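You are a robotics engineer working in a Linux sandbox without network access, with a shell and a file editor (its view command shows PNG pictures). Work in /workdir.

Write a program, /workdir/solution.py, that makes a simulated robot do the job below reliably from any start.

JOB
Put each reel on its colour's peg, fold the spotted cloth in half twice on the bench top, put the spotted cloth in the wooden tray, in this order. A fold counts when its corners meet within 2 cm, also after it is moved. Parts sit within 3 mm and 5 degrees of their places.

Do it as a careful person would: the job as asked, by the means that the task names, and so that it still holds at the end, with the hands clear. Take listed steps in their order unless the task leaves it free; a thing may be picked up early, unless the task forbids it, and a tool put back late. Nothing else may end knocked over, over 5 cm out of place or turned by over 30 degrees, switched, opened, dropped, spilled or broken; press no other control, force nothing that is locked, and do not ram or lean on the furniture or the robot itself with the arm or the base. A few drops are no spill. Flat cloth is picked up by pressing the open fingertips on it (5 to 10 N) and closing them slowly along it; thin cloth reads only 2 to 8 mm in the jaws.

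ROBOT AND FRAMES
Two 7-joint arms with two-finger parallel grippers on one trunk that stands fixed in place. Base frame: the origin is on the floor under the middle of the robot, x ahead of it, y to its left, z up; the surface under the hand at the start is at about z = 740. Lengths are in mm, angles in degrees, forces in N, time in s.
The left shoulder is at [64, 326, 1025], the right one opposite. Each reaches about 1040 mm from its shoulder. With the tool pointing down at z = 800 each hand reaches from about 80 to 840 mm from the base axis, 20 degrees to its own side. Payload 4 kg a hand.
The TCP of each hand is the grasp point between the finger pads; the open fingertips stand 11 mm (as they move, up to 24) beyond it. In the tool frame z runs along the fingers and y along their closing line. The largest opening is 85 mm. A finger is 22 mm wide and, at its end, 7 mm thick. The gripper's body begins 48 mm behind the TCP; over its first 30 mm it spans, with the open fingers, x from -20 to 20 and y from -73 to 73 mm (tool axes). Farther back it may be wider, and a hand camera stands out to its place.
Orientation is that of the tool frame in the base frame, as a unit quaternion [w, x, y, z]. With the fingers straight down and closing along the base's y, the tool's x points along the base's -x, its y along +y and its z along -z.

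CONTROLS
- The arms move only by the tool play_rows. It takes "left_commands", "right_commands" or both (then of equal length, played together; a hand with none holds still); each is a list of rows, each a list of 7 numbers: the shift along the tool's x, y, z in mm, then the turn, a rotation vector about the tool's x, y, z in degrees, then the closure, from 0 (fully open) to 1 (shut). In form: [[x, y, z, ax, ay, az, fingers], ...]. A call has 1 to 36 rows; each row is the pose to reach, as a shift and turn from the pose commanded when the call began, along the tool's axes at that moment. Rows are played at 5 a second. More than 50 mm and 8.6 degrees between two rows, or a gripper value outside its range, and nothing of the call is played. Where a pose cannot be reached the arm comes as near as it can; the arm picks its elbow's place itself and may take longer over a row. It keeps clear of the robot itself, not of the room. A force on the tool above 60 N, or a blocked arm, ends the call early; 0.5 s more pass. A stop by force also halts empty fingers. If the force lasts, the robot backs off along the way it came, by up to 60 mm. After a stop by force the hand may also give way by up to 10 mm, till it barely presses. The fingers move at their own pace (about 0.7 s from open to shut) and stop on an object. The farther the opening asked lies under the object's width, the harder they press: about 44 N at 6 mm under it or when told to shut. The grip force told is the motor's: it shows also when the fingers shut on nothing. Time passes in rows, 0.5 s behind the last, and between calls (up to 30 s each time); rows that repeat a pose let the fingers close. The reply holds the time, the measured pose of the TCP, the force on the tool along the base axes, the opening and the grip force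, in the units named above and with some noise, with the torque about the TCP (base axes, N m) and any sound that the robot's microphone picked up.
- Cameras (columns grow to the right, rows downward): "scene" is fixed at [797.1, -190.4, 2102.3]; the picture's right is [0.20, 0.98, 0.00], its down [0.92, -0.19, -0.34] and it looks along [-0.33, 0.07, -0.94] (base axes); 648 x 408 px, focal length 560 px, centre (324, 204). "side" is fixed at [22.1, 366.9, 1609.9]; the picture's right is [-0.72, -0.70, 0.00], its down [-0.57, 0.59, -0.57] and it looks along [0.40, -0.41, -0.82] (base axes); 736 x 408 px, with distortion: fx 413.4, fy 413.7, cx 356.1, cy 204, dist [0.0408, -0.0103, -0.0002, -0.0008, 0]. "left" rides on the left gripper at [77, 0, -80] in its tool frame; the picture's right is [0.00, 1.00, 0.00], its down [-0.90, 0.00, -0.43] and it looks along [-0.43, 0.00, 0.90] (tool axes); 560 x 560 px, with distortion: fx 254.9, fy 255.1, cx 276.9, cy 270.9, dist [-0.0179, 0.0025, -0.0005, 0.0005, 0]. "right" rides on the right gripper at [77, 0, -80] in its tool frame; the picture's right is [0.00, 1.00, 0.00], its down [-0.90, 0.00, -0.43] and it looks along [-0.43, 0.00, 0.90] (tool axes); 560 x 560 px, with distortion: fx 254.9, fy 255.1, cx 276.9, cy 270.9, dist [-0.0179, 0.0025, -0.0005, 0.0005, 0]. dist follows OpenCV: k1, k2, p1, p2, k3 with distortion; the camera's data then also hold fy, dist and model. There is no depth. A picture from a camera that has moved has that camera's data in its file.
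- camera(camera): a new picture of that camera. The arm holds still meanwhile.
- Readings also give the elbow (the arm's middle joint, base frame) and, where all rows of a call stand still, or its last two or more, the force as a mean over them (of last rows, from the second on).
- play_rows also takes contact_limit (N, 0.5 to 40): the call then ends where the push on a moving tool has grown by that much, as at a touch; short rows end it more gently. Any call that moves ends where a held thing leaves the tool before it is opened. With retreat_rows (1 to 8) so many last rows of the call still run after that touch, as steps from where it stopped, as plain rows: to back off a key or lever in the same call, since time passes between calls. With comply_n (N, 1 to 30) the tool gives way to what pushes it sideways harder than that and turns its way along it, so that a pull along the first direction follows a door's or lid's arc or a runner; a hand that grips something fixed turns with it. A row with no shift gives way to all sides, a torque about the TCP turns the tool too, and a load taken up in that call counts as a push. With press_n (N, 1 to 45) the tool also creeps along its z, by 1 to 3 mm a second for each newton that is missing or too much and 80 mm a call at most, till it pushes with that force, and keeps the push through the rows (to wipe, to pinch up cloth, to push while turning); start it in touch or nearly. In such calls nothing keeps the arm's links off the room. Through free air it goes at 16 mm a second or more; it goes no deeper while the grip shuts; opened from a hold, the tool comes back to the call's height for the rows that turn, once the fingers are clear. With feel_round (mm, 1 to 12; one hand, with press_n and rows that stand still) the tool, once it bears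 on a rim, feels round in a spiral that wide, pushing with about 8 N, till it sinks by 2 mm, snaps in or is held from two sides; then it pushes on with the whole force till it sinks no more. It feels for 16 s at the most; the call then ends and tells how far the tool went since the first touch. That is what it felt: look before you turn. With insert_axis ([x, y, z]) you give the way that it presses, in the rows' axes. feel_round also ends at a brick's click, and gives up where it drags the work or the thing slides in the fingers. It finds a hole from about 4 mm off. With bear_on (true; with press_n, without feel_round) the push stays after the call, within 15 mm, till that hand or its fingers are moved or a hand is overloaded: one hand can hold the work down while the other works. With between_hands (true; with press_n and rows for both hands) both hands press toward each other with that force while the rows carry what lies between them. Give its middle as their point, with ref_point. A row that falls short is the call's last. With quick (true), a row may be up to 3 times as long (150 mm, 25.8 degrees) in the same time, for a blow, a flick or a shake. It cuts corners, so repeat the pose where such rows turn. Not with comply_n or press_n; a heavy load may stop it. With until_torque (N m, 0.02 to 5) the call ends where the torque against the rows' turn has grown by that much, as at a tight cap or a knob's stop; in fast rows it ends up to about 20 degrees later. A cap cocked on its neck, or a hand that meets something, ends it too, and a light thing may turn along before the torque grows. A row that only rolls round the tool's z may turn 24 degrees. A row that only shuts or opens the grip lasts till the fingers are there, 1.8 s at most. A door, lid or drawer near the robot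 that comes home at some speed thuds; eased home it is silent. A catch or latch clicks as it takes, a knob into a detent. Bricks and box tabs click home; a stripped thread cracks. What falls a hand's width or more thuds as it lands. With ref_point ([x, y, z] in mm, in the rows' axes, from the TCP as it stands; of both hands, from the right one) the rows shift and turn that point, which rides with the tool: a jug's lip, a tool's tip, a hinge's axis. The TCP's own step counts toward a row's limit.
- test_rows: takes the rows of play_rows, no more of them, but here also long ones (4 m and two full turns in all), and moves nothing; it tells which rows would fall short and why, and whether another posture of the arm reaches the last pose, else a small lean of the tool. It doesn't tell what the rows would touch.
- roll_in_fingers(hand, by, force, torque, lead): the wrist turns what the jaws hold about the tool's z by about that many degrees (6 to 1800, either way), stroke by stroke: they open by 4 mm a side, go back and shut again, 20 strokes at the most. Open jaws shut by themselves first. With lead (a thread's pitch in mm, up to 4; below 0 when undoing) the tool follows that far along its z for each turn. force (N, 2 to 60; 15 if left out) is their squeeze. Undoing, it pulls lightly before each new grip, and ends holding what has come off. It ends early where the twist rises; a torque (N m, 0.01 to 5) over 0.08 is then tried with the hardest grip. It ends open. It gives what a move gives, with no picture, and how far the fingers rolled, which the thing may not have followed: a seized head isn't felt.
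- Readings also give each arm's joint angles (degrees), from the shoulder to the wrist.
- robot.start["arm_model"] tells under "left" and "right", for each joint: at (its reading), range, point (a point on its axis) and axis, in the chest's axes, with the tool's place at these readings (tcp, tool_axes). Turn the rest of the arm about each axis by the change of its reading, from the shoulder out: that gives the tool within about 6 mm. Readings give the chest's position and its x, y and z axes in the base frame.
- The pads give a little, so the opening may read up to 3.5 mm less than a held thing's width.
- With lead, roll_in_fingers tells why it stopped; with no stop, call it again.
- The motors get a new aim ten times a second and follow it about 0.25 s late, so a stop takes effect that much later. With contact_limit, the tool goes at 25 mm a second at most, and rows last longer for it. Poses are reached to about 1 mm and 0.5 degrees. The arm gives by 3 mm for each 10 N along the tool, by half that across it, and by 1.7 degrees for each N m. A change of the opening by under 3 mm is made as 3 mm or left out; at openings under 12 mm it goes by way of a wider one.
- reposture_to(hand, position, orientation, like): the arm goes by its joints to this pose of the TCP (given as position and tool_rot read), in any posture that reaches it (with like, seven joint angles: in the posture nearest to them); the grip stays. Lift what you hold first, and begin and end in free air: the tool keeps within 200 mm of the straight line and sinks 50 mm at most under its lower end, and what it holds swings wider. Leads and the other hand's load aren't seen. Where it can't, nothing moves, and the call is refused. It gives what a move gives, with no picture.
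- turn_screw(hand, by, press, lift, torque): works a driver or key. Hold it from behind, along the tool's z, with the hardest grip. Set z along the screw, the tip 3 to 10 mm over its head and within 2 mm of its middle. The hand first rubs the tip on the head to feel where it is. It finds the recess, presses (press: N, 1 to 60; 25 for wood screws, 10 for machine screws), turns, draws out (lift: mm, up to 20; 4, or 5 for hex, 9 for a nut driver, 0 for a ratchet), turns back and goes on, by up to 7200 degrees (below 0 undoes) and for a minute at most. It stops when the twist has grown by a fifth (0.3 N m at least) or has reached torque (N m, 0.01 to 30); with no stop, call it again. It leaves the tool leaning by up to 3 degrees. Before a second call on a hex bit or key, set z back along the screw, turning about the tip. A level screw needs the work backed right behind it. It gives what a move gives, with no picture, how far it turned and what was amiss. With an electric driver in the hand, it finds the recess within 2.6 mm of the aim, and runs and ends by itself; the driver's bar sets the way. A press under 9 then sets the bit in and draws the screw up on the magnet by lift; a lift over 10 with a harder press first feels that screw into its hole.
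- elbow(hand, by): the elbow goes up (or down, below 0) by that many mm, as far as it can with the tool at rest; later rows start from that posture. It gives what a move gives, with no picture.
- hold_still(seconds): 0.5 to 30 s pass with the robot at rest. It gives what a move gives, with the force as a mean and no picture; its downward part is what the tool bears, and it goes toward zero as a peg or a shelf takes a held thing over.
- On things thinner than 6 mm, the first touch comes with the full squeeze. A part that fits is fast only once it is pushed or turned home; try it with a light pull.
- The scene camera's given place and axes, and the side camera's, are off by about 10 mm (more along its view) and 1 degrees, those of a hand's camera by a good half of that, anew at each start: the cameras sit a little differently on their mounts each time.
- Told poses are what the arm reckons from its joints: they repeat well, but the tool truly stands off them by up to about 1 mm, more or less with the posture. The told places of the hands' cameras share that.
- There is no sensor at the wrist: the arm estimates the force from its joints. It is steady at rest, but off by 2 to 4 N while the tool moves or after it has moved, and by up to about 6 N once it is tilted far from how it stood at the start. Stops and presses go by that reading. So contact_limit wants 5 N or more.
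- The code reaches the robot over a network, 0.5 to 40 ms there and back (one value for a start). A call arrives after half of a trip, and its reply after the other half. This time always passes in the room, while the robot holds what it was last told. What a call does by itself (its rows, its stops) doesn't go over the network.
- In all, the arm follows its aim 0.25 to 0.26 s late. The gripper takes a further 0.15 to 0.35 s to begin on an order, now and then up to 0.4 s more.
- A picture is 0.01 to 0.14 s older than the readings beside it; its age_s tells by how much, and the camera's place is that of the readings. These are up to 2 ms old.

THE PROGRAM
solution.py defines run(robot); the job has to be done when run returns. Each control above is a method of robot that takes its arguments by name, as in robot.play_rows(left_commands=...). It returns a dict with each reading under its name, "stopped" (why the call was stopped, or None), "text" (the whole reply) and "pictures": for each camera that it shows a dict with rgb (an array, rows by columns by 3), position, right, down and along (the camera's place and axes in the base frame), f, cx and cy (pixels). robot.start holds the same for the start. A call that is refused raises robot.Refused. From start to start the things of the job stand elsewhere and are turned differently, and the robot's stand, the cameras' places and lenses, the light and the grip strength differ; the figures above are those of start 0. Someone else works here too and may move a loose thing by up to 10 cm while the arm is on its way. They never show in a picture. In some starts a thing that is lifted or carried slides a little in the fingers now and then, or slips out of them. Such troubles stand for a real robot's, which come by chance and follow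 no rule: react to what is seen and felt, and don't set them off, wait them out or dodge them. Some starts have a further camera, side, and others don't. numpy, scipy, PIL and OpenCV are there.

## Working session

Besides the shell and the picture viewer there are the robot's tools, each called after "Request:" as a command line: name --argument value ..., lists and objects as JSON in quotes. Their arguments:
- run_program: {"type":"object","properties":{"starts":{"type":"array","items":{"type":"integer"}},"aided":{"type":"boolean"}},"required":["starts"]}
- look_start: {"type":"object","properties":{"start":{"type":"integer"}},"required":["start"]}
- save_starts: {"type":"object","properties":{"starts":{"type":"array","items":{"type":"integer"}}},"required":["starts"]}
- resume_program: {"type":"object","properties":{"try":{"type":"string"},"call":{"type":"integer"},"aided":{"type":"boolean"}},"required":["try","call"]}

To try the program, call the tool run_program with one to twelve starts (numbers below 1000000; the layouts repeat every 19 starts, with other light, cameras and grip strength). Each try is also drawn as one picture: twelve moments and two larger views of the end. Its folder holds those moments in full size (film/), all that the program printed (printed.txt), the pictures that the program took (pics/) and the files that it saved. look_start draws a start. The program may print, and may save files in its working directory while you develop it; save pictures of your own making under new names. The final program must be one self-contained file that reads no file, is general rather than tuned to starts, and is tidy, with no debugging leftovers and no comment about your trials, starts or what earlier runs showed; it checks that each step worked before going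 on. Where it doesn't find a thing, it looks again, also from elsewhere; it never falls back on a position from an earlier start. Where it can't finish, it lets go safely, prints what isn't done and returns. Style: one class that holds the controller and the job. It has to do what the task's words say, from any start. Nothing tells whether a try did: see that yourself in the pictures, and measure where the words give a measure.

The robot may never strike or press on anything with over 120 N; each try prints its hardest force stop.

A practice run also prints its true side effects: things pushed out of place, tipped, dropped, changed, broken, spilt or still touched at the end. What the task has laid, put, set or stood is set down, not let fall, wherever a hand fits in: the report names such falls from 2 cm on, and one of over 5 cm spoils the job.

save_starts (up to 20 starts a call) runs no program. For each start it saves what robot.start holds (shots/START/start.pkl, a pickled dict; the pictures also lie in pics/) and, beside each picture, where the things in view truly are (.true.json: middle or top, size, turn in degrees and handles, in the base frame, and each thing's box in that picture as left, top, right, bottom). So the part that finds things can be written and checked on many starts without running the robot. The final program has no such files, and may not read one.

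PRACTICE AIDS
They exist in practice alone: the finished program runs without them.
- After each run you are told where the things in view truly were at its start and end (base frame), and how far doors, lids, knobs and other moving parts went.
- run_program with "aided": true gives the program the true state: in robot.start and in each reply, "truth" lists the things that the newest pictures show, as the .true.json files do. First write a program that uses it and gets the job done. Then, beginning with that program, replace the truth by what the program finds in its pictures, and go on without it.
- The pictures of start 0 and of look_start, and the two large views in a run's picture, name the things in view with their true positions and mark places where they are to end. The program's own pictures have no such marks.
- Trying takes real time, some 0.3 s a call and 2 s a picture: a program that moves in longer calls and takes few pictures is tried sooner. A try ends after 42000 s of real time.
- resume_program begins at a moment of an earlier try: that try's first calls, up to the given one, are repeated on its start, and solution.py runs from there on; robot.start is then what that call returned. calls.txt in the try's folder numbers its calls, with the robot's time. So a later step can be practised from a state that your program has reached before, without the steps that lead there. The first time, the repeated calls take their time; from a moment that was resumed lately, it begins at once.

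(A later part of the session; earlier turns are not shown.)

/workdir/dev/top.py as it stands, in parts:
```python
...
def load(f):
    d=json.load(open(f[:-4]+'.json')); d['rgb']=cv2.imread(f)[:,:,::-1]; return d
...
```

```bash
cd /workdir && cat src/c_sight.py src/d_parts.py src/e_survey.py
```

```text
    # ------------------------------------------------------------------ cameras

    def snap(self, hand):
        view = dict(self.robot.camera(camera=hand)["pictures"][hand], hand=hand)
        view["valid"] = self.clear_of_fingers(view, *self.measured(hand), self.width(hand))
        return view

    def clear_of_fingers(self, view, tcp, axes, opening):
        hidden = np.zeros(view["rgb"].shape[:2], np.uint8)
        inner, tip = opening / 2 - 7, np.interp(opening, *FINGER_REACH) + 5
        edges = ((inner, tip), (inner + 22, tip), (95, -45), (inner - 2, -25))
        for side in (-1, 1):
            finger = np.array([[x, side * y, z] for x in (-17, 17) for y, z in edges])
            pixels = self.project(view, tcp + finger @ axes.T).round().astype(np.int32)
            cv2.fillConvexPoly(hidden, cv2.convexHull(pixels), 1)
        hidden[np.flatnonzero(hidden.any(1))[0] + 130:] = 1
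        hidden[[0, 1]] = hidden[:, [0, 1, -2, -1]] = 1
        return hidden == 0

    def look_from(self, hand, target):
        self.go({hand: target}, settle=2)
        return self.snap(hand)

    def lens(self, view):
        """The camera's place and axes, with the error of its mount taken out."""
        shift, turn = np.split(self.mount[view["hand"]], 2)
        axes = np.array([view["right"], view["down"], view["along"]])
        return view["position"] + shift @ axes, Rotation.from_rotvec(turn, degrees=True).as_matrix() @ axes

    def project(self, view, points):
        place, axes = self.lens(view)
        seen = (points - place) @ axes.T
        x, y = (np.clip(seen[..., i] / np.maximum(seen[..., 2], 1e-3), -2, 2) for i in range(2))
        k1, k2, p1, p2, _ = view["dist"]
        r2 = x * x + y * y
        bend = 1 + k1 * r2 + k2 * r2 * r2
        return np.stack([view["cx"] + view["f"] * (x * bend + 2 * p1 * x * y + p2 * (r2 + 2 * x * x)),
                         view["cy"] + view["fy"] * (y * bend + 2 * p2 * x * y + p1 * (r2 + 2 * y * y))], axis=-1)

    def rays(self, view, pixels):
        matrix = np.array([[view["f"], 0, view["cx"]], [0, view["fy"], view["cy"]], [0, 0, 1]])
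        ideal = cv2.undistortPoints(np.array(pixels, float).reshape(-1, 1, 2), matrix, np.array(view["dist"]))[:, 0]
        return unit(np.c_[ideal, np.ones(len(ideal))] @ self.lens(view)[1])

    def on_level(self, view, pixels, z):
        place, rays = self.lens(view)[0], self.rays(view, pixels)
        return place + rays * ((z - place[2]) / rays[:, 2:])

    def colours_at(self, view, points):
        """The colours seen at a grid of points, and which of them are in view and clear of the fingers."""
        u, v = np.moveaxis(self.project(view, points).astype(np.float32), -1, 0)
        rgb = cv2.remap(view["rgb"].astype(np.float32), u, v, cv2.INTER_LINEAR, borderMode=cv2.BORDER_REPLICATE)
        return rgb, cv2.remap(view["valid"].astype(np.uint8), u, v, cv2.INTER_NEAREST) > 0

    def plan(self, view, middle, half, z):
        """The view as seen from straight above, a pixel a millimetre: its points, colours and valid pixels."""
        x, y = np.mgrid[-half:half, -half:half]
        points = np.stack([x + middle[0], y + middle[1], np.full(x.shape, z)], axis=-1)
        return points, *self.colours_at(view, points)

    def calibrate(self, views):
        """Find how the hand cameras sit on their mounts, from the cloth's spots seen from several sides."""
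        known = max((v["spots"] for v in views), key=len)
        tracks = []
        for view in views:
            match = match_spots(known, view["spots"], least=25)
            if match:
                places = np.c_[view["spots"][match[3], :2], np.full(len(match[3]), CLOTH_Z)]
                tracks.append((view, match[2], self.project(view, places)))
        if min(sum(view["hand"] == hand for view, _, _ in tracks) for hand in HANDS) < 3:
            return False
        spot = np.concatenate([track[1] for track in tracks])

        def scatter(mounts):
            self.mount = dict(zip(HANDS, np.split(mounts, 2)))
            places = np.concatenate([self.on_level(view, pixels, CLOTH_Z)[:, :2] for view, _, pixels in tracks])
            means = np.stack([np.bincount(spot, c)[spot] for c in places.T], axis=1) / np.bincount(spot)[spot, None]
            return np.r_[(places - means).ravel(), mounts * np.tile([0.05] * 3 + [0.5] * 3, 2)]

        mounts = least_squares(scatter, np.zeros(12)).x
        mounts = least_squares(scatter, mounts, loss="cauchy", f_scale=0.3).x
        self.dbg = np.median(np.abs(scatter(mounts)))
        return np.median(np.abs(scatter(mounts))) < 0.6

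    # ------------------------------------------------------------------ seeing the cloth

    def find_spots(self, view, middle, half, z=CLOTH_Z):
        """The cloth's spots as x, y and radius; the radius of a brown one is negative."""
        points, rgb, valid = self.plan(view, middle, half, z)
        if valid.sum() < 1000:
            return np.zeros((0, 3))
        tint = blueness(rgb)
        light = rgb.sum(2)
        ground = valid & (light > np.percentile(light[valid], 50))
        tint -= np.percentile(tint[ground], 75)
        spots = []
        for sign, limit in ((-1, 0.3), (1, 0.35)):
            labels, _ = ndimage.label((sign * tint > limit) | ~valid)
            for index, box in enumerate(ndimage.find_objects(labels), 1):
                blob = labels[box] == index
                if 30 < blob.sum() < 1100 and valid[box][blob].all():
                    places = points[box][blob][:, :2]
                    short, long = np.sqrt(np.linalg.eigvalsh(np.cov(places.T)))
                    if long < 2.2 * short and 4 * np.pi * short * long < 1.15 * blob.sum():
                        spots.append([*places.mean(0), sign * np.sqrt(blob.sum() / np.pi)])
        if len(spots) < 4:
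            return np.zeros((0, 3))
        spots = np.array(spots)
        tree = cKDTree(spots[:, :2])
        _, groups = connected_components(tree.sparse_distance_matrix(tree, 48.0))
        return spots[groups == np.bincount(groups).argmax()]

    def outline(self, view, spots, z=CLOTH_Z):
        """The points of the cloth's outline around some of its spots, as far as it is in view."""
        points, rgb, valid = self.plan(view, spots[:, :2].mean(0), 320, z)
        tint = blueness(rgb)
        hull = cv2.convexHull((spots[:, 1::-1] - points[0, 0, 1::-1]).round().astype(np.int32))
        core = cv2.fillConvexPoly(np.zeros(tint.shape, np.uint8), hull, 1) > 0
        away = ndimage.distance_transform_edt(~core)
        tint -= np.percentile(tint[core & valid], 65)
        plain = ndimage.binary_erosion(valid & (tint > -0.24) & (tint < 0.16), iterations=4)
        cloth = local_level(tint, plain & (away < 6), 25)
        wood = local_level(tint, plain & (away > 40) & (away < 70), 35)
        mask = (tint > (cloth + np.minimum(wood, cloth - 0.05)) / 2) & (tint < 0.3) & (away < 45) | core
        mask = ndimage.binary_opening(ndimage.binary_fill_holes(mask | ~valid & (away < 45)), iterations=2)
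        contours, _ = cv2.findContours(mask.astype(np.uint8), cv2.RETR_EXTERNAL, cv2.CHAIN_APPROX_NONE)
        columns, rows = max(contours, key=cv2.contourArea)[:, 0].T
        clear = ndimage.binary_erosion(valid & (away < 45), iterations=4)[rows, columns]
        return points[rows[clear], columns[clear]]

    def corner_of(self, outline, near, directions):
        """Where the two edges meet that leave a corner in about these directions; None if they aren't seen."""
        inward = unit(directions.sum(0))
        outline = outline[np.linalg.norm(outline - near, axis=1) < 70]
        if len(outline) < 40:
            return None
        tip = outline[np.argmin(outline @ inward)]
        distance = np.linalg.norm(outline - tip, axis=1)
        side = np.argmax((outline - tip) @ directions.T, axis=1)
        edges = [outline[(distance > 4) & (distance < 28) & (side == k)] for k in range(2)]
        if min(map(len, edges)) < 15:
            return None
        origins, lines = map(np.array, zip(*map(fitted_line, edges)))
        if np.abs(np.sum(lines * directions, axis=1)).min() < 0.85:
            return None
        return meeting_point(origins, lines)[0] - 0.7 * inward

    def corner_from(self, views, outlines, near, directions):
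        """A corner of the cloth in space, where the views' lines of sight to it meet; NaN if they don't."""
        found = [(self.lens(view)[0], self.corner_of(outline, near, directions)) for view, outline in zip(views, outlines)]
        found = np.array([pair for pair in found if pair[1] is not None])
        while len(found) >= 3:
            corner, misses = meeting_point(found[:, 0], unit(found[:, 1] - found[:, 0]))
            if misses.max() < 2.5:
                return corner
            found = np.delete(found, misses.argmax(), axis=0)
        return np.full(3, np.nan)

    def learn_cloth(self, views):
        """The flat cloth's spots, outline and corners (near left, near right, far right, far left); or None."""
        for view in views:
            view["spots"] = self.find_spots(view, self.cloth_middle, 300)
        views = [view for view in views if len(view["spots"]) > 25]
        spots = max((view["spots"] for view in views), key=len)
        outlines = [self.outline(view, view["spots"]) for view in views]
        ahead = heading(wrap(cv2.minAreaRect(spots[:, :2].astype(np.float32))[2], 90))
        corners = []
        for a, b in ((-1, 1), (-1, -1), (1, -1), (1, 1)):
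            sides = np.array([a * ahead, b * across(ahead)])
            near = at_height(spots[np.argmax(spots[:, :2] @ sides.sum(0)[:2])], CLOTH_Z) + 12 * sides.sum(0)
            corners.append(at_height(self.corner_from(views, outlines, near, -sides), CLOTH_Z))
        corners = whole_corners(np.array(corners))
        return None if corners is None else Cloth(spots, np.concatenate(outlines), corners)

    # ------------------------------------------------------------------ seeing the reels and the stand

    def maps(self, view):
        if "maps" not in view:
            view["maps"] = colour_maps(view["rgb"].astype(np.float32), view["valid"])
        return view["maps"]

    def agreement(self, shape, views, places, turns):
        """For each pose of a shape: the score of its surface in the views, and the best score it could have."""
        points = places[:, None] + shape[:, :3] @ turns.transpose(0, 2, 1)
        normals = shape[:, 3:6] @ turns.transpose(0, 2, 1)
        area, channel, gain, cost = shape[:, 6:].T
        score, most = np.zeros((2, len(places)))
        for view in views:
            u, v = np.moveaxis(self.project(view, points).astype(np.float32), -1, 0)
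            seen = cv2.remap(view["valid"].astype(np.uint8), u, v, cv2.INTER_NEAREST)
            weight = area * seen * np.sum(normals * unit(self.lens(view)[0] - places)[:, None], axis=2).clip(0)
            values = cv2.remap(self.maps(view), u, v, cv2.INTER_LINEAR)[:, np.arange(len(shape)), channel.astype(int)]
            score += np.sum(weight * (gain * values - cost), axis=1)
            most += weight @ (gain - cost).clip(0)
        return score, most

    def fit(self, shape, views, place, turn, spread, rounds=12):
        """Shift and turn a shape till it agrees best with the views; spread is in mm and degrees, base axes."""
        rng = np.random.default_rng(0)
        mean, covariance = np.zeros(6), np.diag(np.square(spread))
        for _ in range(rounds):
            tries = np.r_[[mean], rng.multivariate_normal(mean, covariance, 119)]
            turns = Rotation.from_rotvec(tries[:, 3:], degrees=True) * turn
            score, most = self.agreement(shape, views, place + tries[:, :3], turns.as_matrix())
            best = tries[np.argsort(-score)[:16]]
            covariance = 0.25 * covariance + 0.75 * (best - mean).T @ (best - mean) / len(best)
            mean = best.mean(0)
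        place, turn = place + mean[:3], Rotation.from_rotvec(mean[3:], degrees=True) * turn
        score, most = self.agreement(shape, views, place[None], turn.as_matrix()[None])
        return Part(place, turn, score[0], score[0] / max(most[0], 300))

    def likely_places(self, views, channel, middle, half, z):
        """Where on a level the views agree on a patch of a colour of about a reel's size."""
        x, y = np.mgrid[-half:half:2, -half:half:2]
        points = np.stack([x + middle[0], y + middle[1], np.full(x.shape, z)], axis=-1)
        votes = np.zeros(x.shape)
        for view in views:
            u, v = np.moveaxis(self.project(view, points).astype(np.float32), -1, 0)
            colour = cv2.remap(self.maps(view)[..., channel] * view["valid"], u, v, cv2.INTER_LINEAR)
            votes += (blurred(colour, 4) - 2.6 * blurred(colour, 14)).clip(0)
        places = []
        while len(places) < 3 and votes.max() > 0.08:
            places.append(points[np.unravel_index(votes.argmax(), votes.shape)])
            votes[np.linalg.norm(points - places[-1], axis=2) < 30] = 0
        return places

    def best_fit(self, shape, views, guesses, spread, keep=2):
        """Fit a shape from the most promising of some poses."""
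        places, turns = zip(*guesses)
        score, _ = self.agreement(shape, views, np.array(places), np.array([t.as_matrix() for t in turns]))
        fits = [self.fit(shape, views, places[k], turns[k], spread, 16) for k in np.argsort(-score)[:keep]]
        return max(fits, key=lambda part: part.score)

    def find_stand(self, views, middle):
        """The stand, upright or tipped, with its x from the first colour's peg to the last one's; or None."""
        spots = [self.likely_places(views, k, middle, 400, DISC_Z) for k in range(4)]
        guesses = []
        for k, n in combinations(range(4), 2):
            for a, b in product(spots[k], spots[n]):
                if abs(np.linalg.norm(b - a) - (n - k) * PEG_PITCH) < 14:
                    for roll in (0, -90, 90):
                        turn = Rotation.from_euler("ZX", [bearing(b - a), roll], degrees=True)
                        place = (a + b) / 2 + (2 - (k + n) / 2) * PEG_PITCH * unit(b - a)
                        guesses.append((place + bool(roll) * (8 * Z - 10 * turn.apply(Z)), turn))
        if not guesses:
            return None
        stand = self.best_fit(stand_shape(), views, guesses, [4, 4, 4, 6, 2, 2], keep=3)
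        return stand if stand.fit > 0.2 else None

    def without_stand(self, view):
        """The view with the discs and pegs blanked, since they have the reels' colours."""
        self.maps(view)
        hidden = np.zeros(view["valid"].shape, np.uint8)
        for k, (radius, top) in product(range(5), ((21, 0), (6, PEG_LENGTH + 2))):
            points = [[(k - 2) * PEG_PITCH, 0, z] + radius * heading(a) for z in (0, top) for a in range(0, 360, 20)]
            pixels = self.project(view, self.stand.place + self.stand.turn.apply(points))
            cv2.fillConvexPoly(hidden, cv2.convexHull(pixels.round().astype(np.int32)), 1)
        return dict(view, valid=view["valid"] & (hidden == 0))

    def settled(self, colour, views, reel):
        """Refit a reel that nearly stands or lies on the bench or the board as doing so exactly."""
        axis = reel.turn.apply(Z) * np.sign(reel.turn.apply(Z)[2])
        if axis[2] > np.cos(np.radians(20)):
            axis, height, spin = Z, REEL_LENGTH / 2, 0
        elif axis[2] < np.sin(np.radians(11)):
            axis, height, spin = flat(axis), REEL_RADIUS, 3
        else:
            return reel._replace(turn=standing_on(axis))
        z = min((BENCH_Z + height, BOARD_Z + height), key=lambda z: abs(z - reel.place[2] - 1))
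        place = at_height(reel.place, z) if abs(z - reel.place[2]) < 6 else reel.place
        return self.fit(reel_shape(colour), views, place, standing_on(axis), [2, 2, 0, 0, 0, spin], 10)

    def plausible(self, views, reel):
        """Whether a fitted reel matches the views, at a height where it can rest, with pale wood around it."""
        halo = ring(34, 0, 24, Z, 1000, DARK, -1, -1)
        pale, _ = self.agreement(halo, views, at_height(reel.place, BENCH_Z)[None], np.eye(3)[None])
        seen, _ = self.agreement(halo * ([1] * 8 + [0, 1]), views, at_height(reel.place, BENCH_Z)[None], np.eye(3)[None])
        return reel.fit > 0.28 and BENCH_Z + 8 < reel.place[2] < BENCH_Z + 70 and pale[0] > 0.6 * max(seen[0], 900)

    def find_reel(self, colour, views, middle, half):
        """A loose reel, standing or lying, with its z along the bore; or None."""
        shape, reels = reel_shape(colour), []
        turns = [Rotation.identity(), *(standing_on(heading(a)) for a in range(0, 180, 20))]
        shifts = [np.array(s) for s in product((-10, -5, 0, 5, 10), (-10, -5, 0, 5, 10), (-6, 0, 7))]
        for place in self.likely_places(views, COLOURS.index(colour), middle, half, BENCH_Z + 21):
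            for some in (turns[:1], turns[1:]):
                guesses = [(place + shift, turn) for shift in shifts for turn in some]
                reels.append(self.best_fit(shape, views, guesses, [3, 3, 3, 7, 7, 7], keep=1))
        reels = [reel for reel in reels if self.plausible(views, reel)]
        return self.settled(colour, views, max(reels, key=lambda reel: reel.fit * reel.score)) if reels else None

    def find_tray(self, views, middle):
        """The tray's rim, with its x along its longer sides; or None."""
        turns = [Rotation.from_euler("z", yaw, degrees=True) for yaw in (-20, 0, 20)]
        guesses = [(at_height(middle + [x, y, 0], TRAY_Z), turn)
                   for x, y in product(range(-210, 211, 15), repeat=2) for turn in turns]
        tray = self.best_fit(tray_shape(), views, guesses, [8, 8, 0, 0, 0, 6])
        return tray if tray.fit > 0.45 else None

    # ------------------------------------------------------------------ getting to know the bench

    def park(self, hand):
        """Take a hand up and out to its own side."""
        side = SIDE[hand]
        start = self.here(hand)
        up = pose(at_height(start, max(start[2], BENCH_Z + 200)), *start[3:6])
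        aside = pose([400, self.cloth_middle[1] + side * 420, BENCH_Z + 250], side * 90)
        self.go({hand: [self.within_reach(hand, up), self.within_reach(hand, aside)]})

    def find_cloth(self):
        """Set both arms up over the bench and look for the cloth's middle."""
        for hand in HANDS:
            self.reposture(hand, self.viewpoint(hand, (420, 330 * SIDE[hand]), 420, 60 * SIDE[hand]))
        for hand, point in (("right", (480, -230)), ("right", (480, -480)), ("left", (480, 100)), ("left", (480, 400))):
            view = self.look_from(hand, self.viewpoint(hand, point, 430, 60 * SIDE[hand]))
            spots = self.find_spots(view, point, 420)
            if len(spots) > 25:
                return at_height((spots.min(0) + spots.max(0)) / 2, CLOTH_Z)
        raise self.Trouble("the spotted cloth is nowhere to be seen")

    def study_cloth(self):
        """Look at the flat cloth from all sides with both hands: this calibrates the cameras and measures it."""
        for attempt in range(3):
            self.cloth_middle = self.find_cloth()
            views = []
            for hand in ("right", "left"):
                for yaw, pitch, height, x, y in CLOTH_VIEWS:
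                    point = self.cloth_middle + [x, y * SIDE[hand], 0]
                    target = self.viewpoint(hand, point, height + 15 * attempt, yaw * SIDE[hand], pitch)
                    views.append(self.look_from(hand, target))
                    views[-1]["spots"] = self.find_spots(views[-1], self.cloth_middle, 330)
                if hand == "right":
                    self.park(hand)
            self.cloth = self.calibrate(views) and self.learn_cloth(views)
            if self.cloth:
                self.cloth_middle = self.cloth.corners.mean(0)
                return
        raise self.Trouble("the cloth could not be measured")
```

```bash
cd /workdir && cat src/f_reels.py; cat dev/dbg.py dev/x_fold.py dev/x_t.py dev/keys.py dev/off.py dev/t3.py dev/side.py
```

```text
    # ------------------------------------------------------------------ the reels

    def seat(self, colour):
        """The middle of a reel that sits on its peg."""
        return self.stand.place + self.stand.turn.apply([(COLOURS.index(colour) - 2) * PEG_PITCH, 0, REEL_LENGTH / 2])

    def views_around(self, point, height, yaws=(270, 180, 90), pitch=14):
        if abs(self.here("left")[3] - yaws[0]) > abs(self.here("left")[3] - yaws[-1]):
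            yaws = yaws[::-1]
        self.rise("left")
        return [self.look_from("left", self.viewpoint("left", point, height, yaw, pitch)) for yaw in yaws]

    def rise(self, hand, z=CARRY_Z):
        start = self.here(hand)
        if start[2] < z - 5:
            self.go({hand: moved(start, Z * (z - start[2]))})

    def locate_stand(self):
        for offset in ((-30, 300), (0, 450), (150, 300), (-150, 300), (0, -400)):
            middle = self.cloth_middle + [*offset, 0]
            self.stand = self.find_stand(self.views_around(middle, 330, (240, 120), 5), middle)
            if self.stand:
                return
        raise self.Trouble("the reel stand is nowhere to be seen")

    def is_seated(self, colour, views):
        shape = reel_shape(colour)
        reel = self.fit(shape[shape[:, 2] > 5], views, self.seat(colour), self.stand.turn, [1, 1, 0.5, 0, 0, 0], 4)
        return reel.fit > 0.4 and np.linalg.norm(reel.place - self.seat(colour)) < 5

    def survey_stand(self):
        """Note the stand's pose and which reels sit on their pegs. Gives the views."""
        views = self.views_around(self.stand.place + 55 * Y, 250)
        self.seated = [colour for colour in COLOURS if self.is_seated(colour, views)]
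        if not self.seated:
            self.stand = self.find_stand(views, self.stand.place) or self.stand
        empty = [colour for colour in COLOURS if colour not in self.seated]
        if len(empty) > 2:
            self.stand = self.fit(stand_shape(empty), views, self.stand.place, self.stand.turn, [2, 2, 2, 4, 1, 1], 16)
        return views

    def survey_reels(self):
        """Note where the reels are that don't sit on their pegs."""
        views = [self.without_stand(view) for view in self.survey_stand()]
        self.reels = {colour: self.find_reel(colour, views, self.stand.place + 70 * Y, 260)
                      for colour in COLOURS if colour not in self.seated}

    def clearance(self, target, ignored=None):
        """How far the gripper at a pose keeps from the bench, the board, the pegs and the reels."""
        points = target[:3] + hand_surface(target[6]) @ attitude(*target[3:6]).T
        local = self.stand.turn.inv().apply(points - self.stand.place)
        over_board = np.all(np.abs(points[:, :2] - self.stand.place[:2] - [0, 40]) < [145, 90], axis=1)
        gaps = [4 + points[:, 2] - np.where(over_board, BOARD_Z, BENCH_Z),
                np.linalg.norm((np.abs(local - [0, 0, -7]) - [120, 20, 7]).clip(0), axis=1)]
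        bodies = [(reel.place, reel.turn, REEL_RADIUS) for colour, reel in self.reels.items() if reel and colour != ignored]
        bodies += [(self.seat(colour), self.stand.turn, REEL_RADIUS if colour in self.seated else 4) for colour in COLOURS]
        for place, turn, radius in bodies:
            local = turn.inv().apply(points - place)
            gaps.append(np.hypot((np.linalg.norm(local[:, :2], axis=1) - radius).clip(0),
                                 (np.abs(local[:, 2]) - REEL_LENGTH / 2).clip(0)))
        return min(gap.min() for gap in gaps)

    def comfortable(self, hand, target):
        """Whether the arm is neither cramped nor stretched at a pose and above it."""
        lengths = [np.linalg.norm(self.stretch(hand, moved(target, Z * z))) for z in (0, 90)]
        return 268 < min(lengths) and max(lengths) < 720

    def best_pose(self, choices, ignored=None):
        """Of (pose, drawback) pairs, the left hand's reachable pose with the best clearance less drawback."""
        rated = [(min(self.clearance(target, ignored), 12) - drawback, target)
                 for target, drawback in choices if self.comfortable("left", target)]
        for rating, target in sorted(rated, key=lambda pair: -pair[0])[:8]:
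            if self.clearance(target, ignored) > 1 and self.can_reach({"left": [moved(target, Z * 90), target]}):
                return target
        raise self.Trouble("no room for the hand")

    def grip_for(self, colour):
        """A standing reel is taken by its top, a lying one aslant so that it can be turned upright."""
        reel = self.reels[colour]
        axis = reel.turn.apply(Z)
        if abs(axis[2]) > 0.75:
            yaws = range(-20, 300, 10) if axis[2] > 0.99 else (bearing(axis) + np.array([70, 90, 270, 290])) % 360
            return self.best_pose([(pose(reel.place + 16 * axis, yaw, pitch, opening=46), abs(yaw - 180) / 60 + abs(pitch) / 4)
                                   for yaw in yaws for pitch in (0, -12, 12, -24, 24)], colour)
        yaws = (bearing(axis) + np.array([0, 180]) + 40) % 360 - 40
        return self.best_pose([(corner_pose(reel.place - 11 * Z - 6 * np.sign(pitch) * heading(yaw), yaw, pitch, opening=44), drawback)
                               for yaw in yaws for pitch, drawback in ((32, 0), (-50, 2), (24, 4), (-42, 6))], colour)

    def still_there(self, colour, view):
        reel = self.reels[colour]
        again = self.fit(reel_shape(colour), [self.without_stand(view)], reel.place, reel.turn, [2, 2, 0, 0, 0, 0], 8)
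        self.note("again", colour, again)
        return again.fit > 0.3 and np.linalg.norm(again.place - reel.place) < 4

    def pick(self, colour):
        """Grip a reel, and note its place and axis in the tool's frame."""
        grip, reel = self.grip_for(colour), self.reels[colour]
        self.rise("left")
        self.go({"left": pose(at_height(grip, CARRY_Z), *grip[3:6])})
        if not self.still_there(colour, self.look_from("left", moved(grip, Z * 48, FULL_OPENING))):
            raise self.Trouble(f"the {colour} reel has moved")
        self.go({"left": moved(grip, Z * 42)}, settle=2)
        if self.play({"left": grip}, step=6, contact_limit=10):
            raise self.Trouble(f"the hand met something on its way to the {colour} reel")
        self.go({"left": moved(grip, opening=24)}, settle=1)
        if not self.holds_reel():
            raise self.Trouble(f"the {colour} reel was missed")
        tcp, axes = self.measured("left")
        self.held = (reel.place - tcp) @ axes * [1, 0, 1], unit(reel.turn.apply(Z) @ axes * [1, 0, 1])

    def holds_reel(self):
        return 25.5 < self.width("left") < 33

    def upright_pose(self, middle, yaw, opening=24):
        """The hand's pose that holds the reel upright with its middle at a point."""
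        offset, axis = self.held
        pitch = np.clip(wrap(np.degrees(np.arctan2(axis[0], axis[2])), 180), -54, 34)
        return pose(middle - attitude(yaw, pitch) @ offset, yaw, pitch, opening=opening)

    def carry_reel(self, target):
        self.rise("left")
        self.go({"left": [pose(at_height(target, CARRY_Z), *target[3:]), target]}, settle=1)
        if not self.holds_reel():
            raise self.Trouble("the reel slipped out of the fingers")

    def release(self, opening=44):
        start = self.here("left")
        self.go({"left": moved(start, opening=opening)}, settle=1)
        self.go({"left": moved(start, Z * 45, opening)}, step=15)

    def stand_up(self, colour):
        """Stand the held reel on a free place of the bench."""
        here = self.here("left")
        choices = []
        for x, y in product((-90, -30, 30, 90, 150), (165, 215)):
            middle = at_height(self.stand.place + [x, y, 0], BENCH_Z + REEL_LENGTH / 2)
            others = [np.linalg.norm(reel.place - middle) for c, reel in self.reels.items() if reel and c != colour]
            if min(others, default=99) > 62 and self.comfortable("left", pose(middle + 16 * Z)):
                way = np.linalg.norm(middle - here[:3]) / 200
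                choices += [(self.upright_pose(middle, yaw, 44), way + abs(yaw - here[3]) / 60)
                            for yaw in range(-20, 300, 20)]
        target = moved(self.best_pose(choices, colour), opening=24)
        self.carry_reel(moved(target, Z * 16))
        self.play({"left": moved(target, Z * -8)}, step=2, contact_limit=6)
        tcp, axes = self.measured("left")
        self.release()
        place = at_height(tcp + axes @ self.held[0], BENCH_Z + REEL_LENGTH / 2)
        self.reels[colour] = Part(place, Rotation.identity(), 0, 0)

    def set_on_peg(self, colour):
        """Lower the held reel onto its peg. Where it meets the peg's tip, lift it and try a little to the side."""
        row = bearing(self.stand.turn.apply(X))
        choices = [(self.upright_pose(self.seat(colour), (row + yaw + 40) % 360 - 40, 40), abs(yaw - 180) / 60)
                   for yaw in (0, 20, 140, 160, 180, 200, 220)]
        target = moved(self.best_pose(choices, colour), opening=24)
        self.carry_reel(moved(target, Z * (PEG_LENGTH + 5)))
        self.note("carried", colour, self.held)
        for k, shift in enumerate(PEG_SEARCH):
            trial = moved(target, attitude(target[3]) @ [shift.real, shift.imag, 0])
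            self.go({"left": pose(at_height(trial, self.here("left")[2]), *trial[3:])}, settle=1)
            stop = self.play({"left": moved(trial, Z * -7)}, step=2.5, contact_limit=6)
            if not stop or not self.holds_reel():
                break
            if self.here("left")[2] < target[2] + PEG_LENGTH / 2:
                self.note("inserted", colour, (k, self.here("left")[:3] - target[:3]))
                self.release(40)
                self.seated.append(colour)
                del self.reels[colour]
                return
            self.go({"left": moved(self.here("left"), Z * 4)})
        raise self.Trouble(f"the {colour} reel does not go onto its peg")

    def put_reel(self, colour):
        try:
            self.pick(colour)
            if abs(self.reels[colour].turn.apply(Z)[2]) > 0.99:
                self.set_on_peg(colour)
            else:
                self.stand_up(colour)
        except self.Trouble:
            if self.aim["left"][6] < 30 and self.holds_reel():
                self.stand_up(colour)
            raise

    def right_stand(self):
        """Take a stand that lies on its side by its middle peg, and turn it up onto the place where its base was."""
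        axis = self.stand.turn.apply(Z)
        peg, base = self.stand.place + 18 * axis, self.stand.place - 14 * axis
        yaw = (bearing(axis) + 220) % 360 - 40
        grip = corner_pose(peg - 8 * Z - 3 * heading(yaw), yaw, 34, opening=22)
        self.rise("left")
        self.go({"left": [pose(at_height(grip, CARRY_Z), *grip[3:]), moved(grip, Z * 42)]}, settle=2)
        if self.play({"left": grip}, step=6, contact_limit=10):
            raise self.Trouble("the hand met something on its way to the stand")
        self.go({"left": moved(grip, opening=0)}, settle=1)
        tcp, axes = self.measured("left")
        way = []
        for angle in np.radians(np.linspace(0, 88, 9)):
            point = at_height(peg + (base - peg) * np.sin(angle), BOARD_Z + 10 + 20 * np.cos(angle) + 32 * np.sin(angle))
            pitch = grip[4] - np.degrees(angle)
            way.append(pose(point - attitude(yaw, pitch) @ ((peg - tcp) @ axes), yaw, pitch, opening=0))
        self.go({"left": way}, step=6, turn=5)
        self.play({"left": moved(way[-1], Z * -14)}, step=2, contact_limit=6)
        self.release(22)

    def nudge_stand(self):
        """Push a stand that rides on a rail of its frame toward its low side, so that it drops in."""
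        row, axis = self.stand.turn.apply([X, Z])
        push = across(row) * np.sign(across(row) @ axis)
        start = tip_pose(at_height(self.stand.place - 38 * push, BOARD_Z + 9), bearing(push) % 360, opening=70)
        self.rise("left")
        self.go({"left": [pose(at_height(start, CARRY_Z), *start[3:]), moved(start, Z * 30)]}, settle=1)
        if not self.play({"left": start}, step=6, contact_limit=10):
            self.play({"left": moved(start, 17 * push)}, step=2, contact_limit=10)
        self.go({"left": moved(start, Z * 60)}, step=15)

    def draw_cloth_clear(self):
        """Slide the cloth along its diagonal, away from the stand."""
        corner = min(self.cloth.corners, key=lambda corner: np.linalg.norm(corner - self.stand.place))
        way = unit(self.cloth_middle - corner)
        start = tip_pose(at_height(self.cloth_middle + 130 * way, BENCH_Z), bearing(way), opening=60)
        self.park("left")
        self.go({"right": [moved(start, Z * 120), moved(start, Z * 22)]})
        self.touch_down({"right": start})
        self.play({"right": moved(self.here("right"), 48 * way)}, step=4, press_n=7)
        self.go({"right": moved(self.here("right"), Z * 100)}, step=20)
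        self.park("right")

    def seat_stand(self):
        """A stand that is out of its frame is put back, once the cloth is out from under it."""
        for attempt in range(4):
            self.survey_stand()
            lean = np.degrees(np.arccos(self.stand.turn.apply(Z)[2]))
            self.note("lean", lean)
            if lean < 4:
                return
            if attempt == 0:
                self.draw_cloth_clear()
            elif lean > 45:
                self.right_stand()
            else:
                self.nudge_stand()

    def put_reels(self):
        for _ in range(14):
            try:
                self.survey_reels()
                if not self.reels:
                    return
                found = [colour for colour, reel in self.reels.items() if reel] or self.search_reels()
                for colour in sorted(found, key=lambda colour: self.reels[colour].place[1]):
                    self.put_reel(colour)
            except self.Trouble as trouble:
                print(f"Trying again: {trouble}.")
        raise self.Trouble("not all reels are on their pegs")

    def search_reels(self):
        """Look farther afield for reels that were not seen around the stand. Gives the colours found."""
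        for offset in ((0, 220), (0, -150), (220, 50), (-100, 50), (0, -350)):
            middle = self.stand.place + [*offset, 0]
            views = [self.without_stand(view) for view in self.views_around(middle, 230)]
            self.reels = {colour: self.find_reel(colour, views, middle, 200) for colour in self.reels}
            if any(self.reels.values()):
                return [colour for colour, reel in self.reels.items() if reel]
        raise self.Trouble(f"the {' and '.join(self.reels)} reel is nowhere to be seen")
import pickle, time
np.set_printoptions(precision=1, suppress=True, linewidth=200)
class Dbg(Job):
    "logs pictures and compares with the truth"
    def __init__(s, robot):
        if 'arm_model' not in robot.start: robot.start['arm_model'] = {h: {'point': [0, [60, 330 * SIDE[h], 0]]} for h in HANDS}
        super().__init__(robot); s.T = {}; s.log = []; s.take(robot.start)
    def take(s, r):
        s.now = {t['name'].replace(' waxed thread reel', ''): t for t in r.get('truth') or []}; s.T.update(s.now)
    def snap(s, hand):
        r = s.robot.camera(camera=hand); s.take(r)
        view = dict(r["pictures"][hand], hand=hand); view["valid"] = s.clear_of_fingers(view, *s.measured(hand), s.width(hand))
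        s.log.append(dict({k: v for k, v in view.items() if k != 'valid'}, rgb=cv2.imencode('.png', view['rgb'])[1], truth=s.now, tcp=s.measured(hand), width=s.width(hand), clock=s.state['clock']))
        return view
    def dump(s):
        pickle.dump(dict(log=s.log, mount=s.mount, cloth=tuple(getattr(s, 'cloth', None) or ())), open('log.pkl', 'wb'))
    def err(s, c, part):
        if part is None: return 'NONE'
        if c not in s.T: return str(part.place)
        return f"{part.place - s.T[c]['centre']} {np.degrees(np.arccos(min(1,abs(part.turn.apply(Z)[2])))):.0f}/{s.T[c]['tilt']} {part.fit:.2f}"
class Exp(Dbg):
    def gaps(s):
        C = np.array(s.T['spotted cloth']['own_corners']); d = lambda i, j: int(round(np.linalg.norm(C[i] - C[j])))
        return C, [d(0, 1), d(2, 3), d(0, 3), d(1, 2), d(0, 2), d(1, 3)]
    def measure_fold(s, before, count):
        c = super().measure_fold(before, count)
        return c._replace(corners=s.gaps()[0]) if TRUE else c
    def note(s, tag, *x):
        i = lambda a: str(a[..., :2].round().astype(int).tolist()).replace(' ', '')
        if tag == 'hold':
            w = '/'.join(map(str, x[0]))
            if w != getattr(s, 'lastw', None): print(w, end=' ')
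            s.lastw = w
        elif tag == 'ends':
            strip, m, left = x
            print('prot', np.array([(edge_point(strip.outline, m + d * across(left), left) - edge_point(s.top.outline, m + d * across(left), left)) @ left for d in (23, -23)]), end=' ')
        elif tag == 'folds':
            C, g = s.gaps(); s.top = x[2]
            print('\nF', x[0], g[:2] if x[0] == 1 else (max(g), int(s.T['spotted cloth']['top_z'] - 740)), 't-b', i(C[[0, 3]] - C[[1, 2]]), *(['f-n', i(C[[3, 2]] - C[[0, 1]])] if x[0] == 2 else ['e', ((x[1] - C).mean(0))[:2]]), end=' ')
def run(robot):
    s = Exp(robot); s.reels = {}
    key = round(float(np.dot(robot.start['pictures']['scene']['position'], [1, 3, 7])), 1)
    v = VARIANTS[KEYS.get(key, 0) % len(VARIANTS)]; print(*v.values(), '|', end=' '); globals().update({ALIAS.get(k, k): x for k, x in v.items()})
    try:
        s.study_cloth(); s.locate_stand(); s.seat_stand(); s.park('left'); s.locate_tray()
        s.fold_once(); s.fold_again()
        if TRAY: s.lay_in_tray()
        s.measure_fold(s.strip, 2)
        if TRAY: print('DONE', (np.array(s.T['spotted cloth']['own_corners']) - s.T['wooden tray']['centre']).astype(int).tolist())
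    except Job.Trouble as e:
        print('TROUBLE', e)
    finally: s.dump()
ALIAS = dict(B='SECOND_BIAS', T='SECOND_TWIST', TILT='SECOND_TILT', I='SECOND_INSET', W='SECOND_OPENING')
KEYS = {}; TRUE = False
TRAY = False; VARIANTS = [{}]
def run(robot):
    s = Dbg(robot); s.aim['left'] = pose([0,0,0], 90); s.aim['right'] = pose([0,0,0], -90)
    def st(tag):
        s.take(robot.camera(camera='scene')); T = s.T['spotted cloth']; C = np.array(T['own_corners']).astype(int)
        print(tag, (C[[0, 2, 3]] - C[1])[:, :2].tolist(), C[1, :2], T['top_z'] - 740); return C, np.array(T['corners'])
    C, B = st('start')
    a = np.array([C[1, 0] - 70, C[1, 1] - 60, 744.])
    s.go({'right': [tip_pose(a + Z * 80, -90, opening=50), tip_pose(a, -90, opening=50)]}, settle=1)
    s.go({'right': tip_pose(a - Y * 105, -90, opening=50)}, step=10)
    def side():
        s.go({'right': [moved(s.here('right'), Z * 100), pose([450, -550, 950], -90)]})
        C, B = st('side'); cam = np.array([C[1, 0] - 90, C[1, 1] + 95, 780])
        t = pose(cam - attitude(270, 55) @ CAMERA_IN_TOOL, 270, 55)
        s.go({'left': moved(t, Z * 120)}); s.play({'left': t}, step=12, contact_limit=12); s.snap('left'); s.go({'left': moved(t, Z * 120 + Y * 200)})
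        return C
    C = side()
    for dy in (-14, -50, -90):
        a = np.array([C[1, 0] - 142, C[1, 1] + dy, 740.])
        s.go({'right': [tip_pose(a + Z * 60, 0, opening=0), tip_pose(a + Z * 25, 0, opening=0)]})
        s.go({'right': tip_pose(a + Z * 3, 0, opening=0)}, step=4, settle=2); st(f'pressed {s.state["right_force"]}')
        s.go({'right': tip_pose(a + Z * 40, 0, opening=0)}, step=8); st('up')
    C = side()
    s.dump()
import sys,pickle,numpy as np
print('KEYS =',{round(float(np.dot(pickle.load(open(f'/workdir/shots/{n}/start.pkl','rb'))['pictures']['scene']['position'],[1,3,7])),1):i for i,n in enumerate(sys.argv[1:])})
import sys,glob,time; sys.path.insert(0,'/workdir/dev')
from ds import *
exec(''.join(open(f).read() for f in sorted(glob.glob('/workdir/src/*.py'))))
np.set_printoptions(precision=1, suppress=True, linewidth=170)
def job():
    s=Job.__new__(Job); s.mount={h:np.zeros(6) for h in HANDS}; return s
def view_of(r):
    v=dict(r['pic']); h=v['hand']; w,x,y,z=r['state'][h+'_tool_rot']
    v['tcp']=np.array(r['state'][h+'_position']); v['tool']=Rotation.from_quat([x,y,z,w]).as_matrix()
    v['valid']=job().clear_of_fingers(v,v['tcp'],v['tool'],r['state'][h+'_width']); return v
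def logs(pat):
    for d in sorted(glob.glob('/workdir/runs/'+pat),key=lambda d:(d.split('/')[-1][:3],int(d.split('start')[1]))):
        try: L=pickle.load(open(d+'/log.pkl','rb'))
        except FileNotFoundError: continue
        s=job(); s.mount=L['mount']
        if L['cloth']: s.cloth=Cloth(*L['cloth']); s.cloth_middle=s.cloth.corners.mean(0)
        for v in L['log']:
            v['rgb']=cv2.imdecode(v['rgb'],1); v['valid']=s.clear_of_fingers(v,*v['tcp'],v['width'])
        yield int(d.split('start')[1]),s,L['log']
def draw(s,v,P,im=None,col=(255,0,0),r=1):
    im=v['rgb'][:,:,::-1].copy() if im is None else im
    for p in s.project(v,np.atleast_2d(P)): cv2.circle(im,tuple(p.round().astype(int).tolist()),r,col,-1)
    return im
import sys; sys.path.insert(0,'/workdir/dev')
from off import *
from mont import mont
def over(s,v,z,half=190,sc=1.3):
    C=np.array(v['truth']['spotted cloth']['own_corners']); m=np.array(v['truth']['spotted cloth']['centre'])
    P,rgb,valid=s.plan(v,m,half,z); im=cv2.resize((rgb*1.2).clip(0,255).astype(np.uint8)[:,:,::-1],None,fx=sc,fy=sc)
    px=lambda p:tuple(((p[1::-1]-P[0,0,1::-1]+.5)*sc).astype(int).tolist())
    sp=s.find_spots(v,m,330,z); M=match_spots(s.cloth.spots,sp)
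    if M:
        for p in s.outline(v,sp[M[3]],z): cv2.circle(im,px(p),0,(0,0,255),-1)
        for p in carried(s.cloth.outline,*M[:2])[::3]: cv2.circle(im,px(p),0,(255,0,0),-1)
        for p in sp[M[3]]: cv2.circle(im,px(p),2,(0,255,0),-1)
    for k,p in enumerate(C): cv2.putText(im,str(k),px(p),0,0.5,(0,0,0),1); cv2.circle(im,px(p),2,(0,0,0),-1)
    return im
if __name__=='__main__':
    ims=[]
    for n,s,L in logs(sys.argv[1]):
        for i in eval(sys.argv[2]):
            if i<len(L): ims.append(over(s,L[i],CLOTH_Z+3))
        print(n,[(i,v['hand'][0],int(v['tcp'][0][2])) for i,v in enumerate(L)][15:])
    mont(ims,'/workdir/view/a.png',int(sys.argv[3]),1)
import sys; sys.path.insert(0,'dev')
from off import *
from mont import mont
ims=[]
for n,s,L in logs(sys.argv[1]):
    for v in L:
        C=np.array(v['truth']['spotted cloth']['own_corners']); y=C[1,1]; x1=C[1,0]
        z,x=np.mgrid[775:728:-1/7,x1+15:x1-165:-1/7]
        rgb,_=s.colours_at(v,np.stack([x,np.full(x.shape,y),z],-1)); im=((rgb-40)*1.5).clip(0,255).astype(np.uint8)[:,:,::-1].copy()
        for k in range(0,200,10): cv2.line(im,(k*7,0),(k*7,12),(0,0,255),1)
        ims.append(im)
mont(ims,'/workdir/view/a.png',1,1)
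```

View /workdir/start0/pics/000_scene.png

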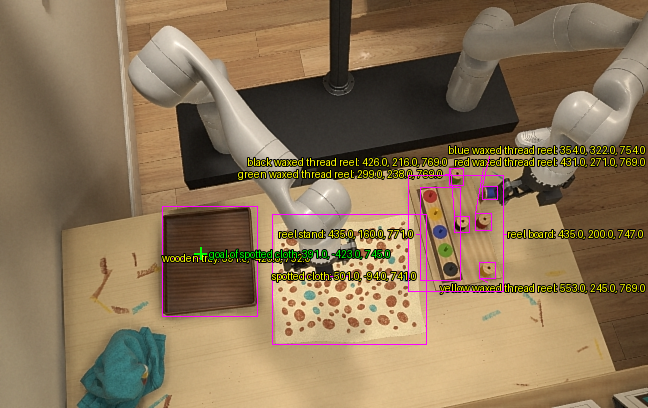

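```bash
cd /workdir && ls runs | sed 's/_start/ /' | awk '{a[$1]=a[$1]" "$2} END{for(k in a) print k":"a[k]}' | sort | tr '\n' ';' ; echo; cat dev/e2.py dev/e3.py dev/e4.py | cut -c1-220; cat dev/mont.py
```

```text
002: 10;004: 0;005: 0;006: 0;007: 0;008: 0;009: 0;010: 0;011: 0;012: 0;013: 0;014: 0;015: 0;016: 0;017: 0;018: 0;019: 0;020: 0;021: 0;022: 0;023: 1 10 4;024: 0 14 15 16 18 2 22 28 7 8;025: 0 1 11;026: 0 1 15;027: 0 1 11 14 2;028: 0 1 14 2 3 5;029: 10 16 4;030: 10;031: 10 16 4;032: 10;033: 10;034: 10 29;035: 0 1 29;036: 0 1 18 3 7;037: 0 1 18 2 3 5 6 7;038: 6;039: 0 1 18 2 3 5 6 7;040: 3;041: 0 1 11 12 13 2 3 5 6 7 8 9;042: 3;043: 3;044: 3;045: 3;046: 3;
def run(robot):
    s = Base(robot)
    C = np.array(s.truth()['spotted cloth']['own_corners'])
    nl, nr, fr, fl = C
    u = unit((nl + nr - fl - fr) * [1, 1, 0]); v = np.cross(u, [0, 0, 1]); yaw = np.degrees(np.arctan2(-u[1], -u[0]))
    Z = np.array([0, 0, 1.])
    PL = fl + u * 14 - v * 14; PR = fr + u * 14 + v * 14; PL[2] = PR[2] = 740
    s.jump('left', PL + Z * 200, ori(yaw + 90)); s.jump('right', PR + Z * 200, ori(yaw - 90))
    s.both(PL + Z * 35, PR + Z * 35, g=G(40), hold=2); s.say('above', 'left', 'right')
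    s.pic('left'); s.pic('right')
    for h, P in (('left', PL), ('right', PR)):
        s.go(h, P + Z * 10, step=3, contact_limit=5); s.say('touch', h); print(s.last['text'][-300:])
        s.go(h, n=3, press_n=7); s.say('press', h); print([l for l in s.last['text'].split('\n') if not l.startswith(('left_', 'right_', 'chest'))])
        s.pic(h)
        s.go(h, g=1, n=10, hold=3, press_n=7); s.say('shut', h); s.pic(h)
        s.go(h, P + Z * 50, step=10); s.say('lift', h); s.pic(h)
    s.corners()
    L = np.linalg.norm(nl - fl) - 28
    def arc(t): return u * L * (1 - np.cos(t)) / 2 + Z * (30 + 0.4 * L * np.sin(t))
    for ts in (np.linspace(0.4, np.pi / 2, 10), np.linspace(np.pi / 2, 2.6, 10), np.linspace(2.6, np.pi, 8)):
        s.play({'left': [(PL + arc(t), s.cmd['left'][1], 1) for t in ts], 'right': [(PR + arc(t), s.cmd['right'][1], 1) for t in ts]})
        s.say('arc', 'left', 'right'); s.corners(); s.pic('left'); s.pic('right')
    s.both(None, None, g=G(40), n=4, hold=2); s.pic('left'); s.pic('right')
    s.both(s.cmd['left'][0] + Z * 100, s.cmd['right'][0] + Z * 100, step=20); s.pic('left'); s.pic('right'); s.corners()
    s.dump()
def tipz(pitch): return 24 * np.cos(np.radians(pitch)) + 11 * abs(np.sin(np.radians(pitch)))
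def pinch(s, h, P, w):
    s.go(h, P + Z * 15, step=3, contact_limit=5)
    s.go(h, n=3, press_n=7); s.say('press', h)
    s.go(h, g=1, n=10, hold=3, press_n=7); s.say('shut', h); s.pic(h)
def run(robot):
    s = Base(robot)
    C = np.array(s.truth()['spotted cloth']['own_corners'])
    nl, nr, fr, fl = C
    N = flat(nl + nr) / 2 + Z * 740; F = flat(fl + fr) / 2 + Z * 740
    u = unit(F - N); v = np.cross(Z, u); yaw = ang(u)
    PL = N + u * 14; PR = F - u * 14
    s.jump('right', PR + Z * 200, ori(yaw)); s.jump('left', PL + Z * 200, ori(yaw))
    s.both(PL + Z * 35, PR + Z * 35, g=G(36), hold=2)
    s.pic('left'); s.pic('right')
    pinch(s, 'left', PL, 36); pinch(s, 'right', PR, 36)
    s.both(PL + Z * 200, PR + Z * 200, step=15, hold=3); s.corners(); s.pic('left'); s.pic('right'); s.say('up', 'left', 'right')
    c = (PL + PR) / 2; d = np.linalg.norm(PL - PR) / 2; X = np.array([1., 0, 0]); Y = np.array([0, 1., 0])
    a = c + Y * 110
    s.both(a - X * d + Z * 200, a + X * d + Z * 200, ori(0), ori(0), step=15, hold=3); s.corners()
    a = c - Y * 90
    s.both(a - X * d + Z * 28, a + X * d + Z * 28, ori(0, 0, 30), ori(0, 0, 30), step=12, hold=1); s.corners(); s.pic('left'); s.pic('right'); s.say('laid', 'left', 'right')
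    s.both(None, None, g=G(16), n=3, hold=2)
    s.both(a - X * d + Z * 70 - Y * 25, a + X * d + Z * 70 - Y * 25, step=12)
    s.both(a - X * d + Z * 150 + Y * 90, a + X * d + Z * 150 + Y * 90, ori(0), ori(0), g=0); s.pic('left'); s.pic('right'); print(gaps(s.corners()))
    s.dump()
def run(robot):
    s = Base(robot)
    PL, PR = s.cmd['left'][0], s.cmd['right'][0]
    c = flat(PL + PR) / 2 + Z * 740; d = np.linalg.norm(flat(PL - PR)) / 2; X = np.array([1., 0, 0]); Y = np.array([0, 1., 0])
    def path(pts, **k): s.play({'left': [(c + Y * y - X * d + Z * z, ori(0), 1) for y, z in pts], 'right': [(c + Y * y + X * d + Z * z, ori(0), 1) for y, z in pts]}, **k)
    def to(y, z, **k): s.both(c + Y * y - X * d + Z * z, c + Y * y + X * d + Z * z, ori(0), ori(0), **k)
    for step, z0, z1 in ((15, 198, 178), (25, 198, 174)):
        for sg in (-1, 1):
            to(sg * 160, 205, step=35, hold=3)
            ys = np.arange(step, 320.1, step); ys[-1] = 320
            path([(sg * (160 - y), np.interp(y, [0, 15, 160, 200, 320], [205, z0, z1, z1 - 20, 30])) for y in ys]); print(step, sg, end=' '); s.corners('scene')
    to(-160, 30)
    s.both(None, None, g=G(16), n=3, hold=2)
    to(-175, 60, step=12); to(-120, 130, g=0); s.pic('left'); s.pic('right'); s.corners('scene')
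    s.dump()
import sys, cv2, numpy as np, glob, os
def mont(files, out, cols=3, scale=1.0):
    ims=[]
    for f in files:
        im=cv2.imread(f) if isinstance(f,str) else f
        if scale!=1: im=cv2.resize(im,None,fx=scale,fy=scale,interpolation=cv2.INTER_AREA if scale<1 else cv2.INTER_CUBIC)
        if isinstance(f,str): cv2.putText(im,os.path.basename(f)[:-4],(5,18),0,0.55,(255,255,255),2)
        ims.append(im)
    H=max(i.shape[0] for i in ims);W=max(i.shape[1] for i in ims)
    ims=[cv2.copyMakeBorder(i,0,H-i.shape[0],0,W-i.shape[1],0) for i in ims]
    cols=min(cols,len(ims))
    while len(ims)%cols: ims.append(np.zeros_like(ims[0]))
    cv2.imwrite(out,np.vstack([np.hstack(ims[k:k+cols]) for k in range(0,len(ims),cols)]))
if __name__=='__main__':
    mont(sys.argv[3:],'/workdir/view/a.png',int(sys.argv[1]),float(sys.argv[2]))
```

```bash
cd /workdir && cut -c1-150 runs/039_start3/calls.txt | sed -n '50,92p'; cat runs/039_start3/printed.txt | head; python3 -c "
import pickle
L=pickle.load(open('runs/039_start3/log.pkl','rb'))['log']
print(L[-1]['truth']['spotted cloth']); print(L[24]['truth']['spotted cloth']); print(L[0]['truth'].get('spotted cloth'))"
```

```text
50 87.3 s play_rows
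51 87.3 s camera
52 87.4 s camera
53 88.9 s play_rows
54 90.2 s play_rows
55 92.0 s play_rows
56 95.5 s play_rows
57 96.8 s play_rows
58 99.5 s play_rows
59 102.7 s play_rows
60 107.6 s play_rows
61 109.1 s play_rows
62 110.4 s play_rows
63 111.5 s play_rows
64 115.2 s play_rows
65 116.9 s play_rows
66 117.0 s camera
67 120.5 s play_rows
68 120.5 s camera
69 123.9 s play_rows
70 123.9 s camera
71 124.0 s camera
72 125.5 s play_rows
73 127.0 s play_rows
74 128.8 s play_rows
75 131.8 s play_rows
76 133.1 s play_rows
77 136.5 s play_rows
78 139.8 s play_rows
79 144.4 s play_rows
80 145.9 s play_rows
81 147.6 s play_rows
82 148.8 s play_rows
83 151.7 s play_rows
84 153.2 s play_rows
85 153.2 s camera
86 156.8 s play_rows
87 156.8 s camera
{'SECOND_TWIST': 1.5} 2.2/2.2 
F 1 [9, 8] t-b [[-6,6],[-7,0]] prot [4.4 7.9] 3.3/3.7 
F 2 [22, 9, 23, 4, 26, 9] t-b [[-12,19],[-8,1]] f-n [[5,-21],[1,-3]] {'name': 'spotted cloth', 'centre': [388.0, -110.0, 744.0], 'corners': [[312.0, -27.0, 754.0], [316.0, -200.0, 753.0], [462.0, -201.0, 770.0], [450.0, -6.0, 741.0]], 'top_z': 770.0, 'own_corners': [[450.0, -6.0, 741.0], [462.0, -25.0, 742.0], [463.0, -28.0, 744.0], [455.0, -27.0, 748.0]], 'lies_open': 0.27}
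{'name': 'spotted cloth', 'centre': [416.0, -253.0, 742.0], 'corners': [[259.0, -163.0, 743.0], [271.0, -345.0, 749.0], [570.0, -343.0, 752.0], [566.0, -167.0, 741.0]], 'top_z': 753.0, 'own_corners': [[259.0, -163.0, 743.0], [265.0, -169.0, 741.0], [566.0, -167.0, 741.0], [559.0, -167.0, 744.0]], 'lies_open': 0.54}
{'name': 'spotted cloth', 'centre': [462.0, -204.0, 741.0], 'corners': [[295.0, -366.0, 741.0], [594.0, -396.0, 741.0], [620.0, -35.0, 742.0], [321.0, -5.0, 741.0]], 'top_z': 742.0, 'own_corners': [[321.0, -5.0, 741.0], [295.0, -366.0, 741.0], [594.0, -396.0, 741.0], [620.0, -35.0, 742.0]], 'lies_open': 1.0}
```

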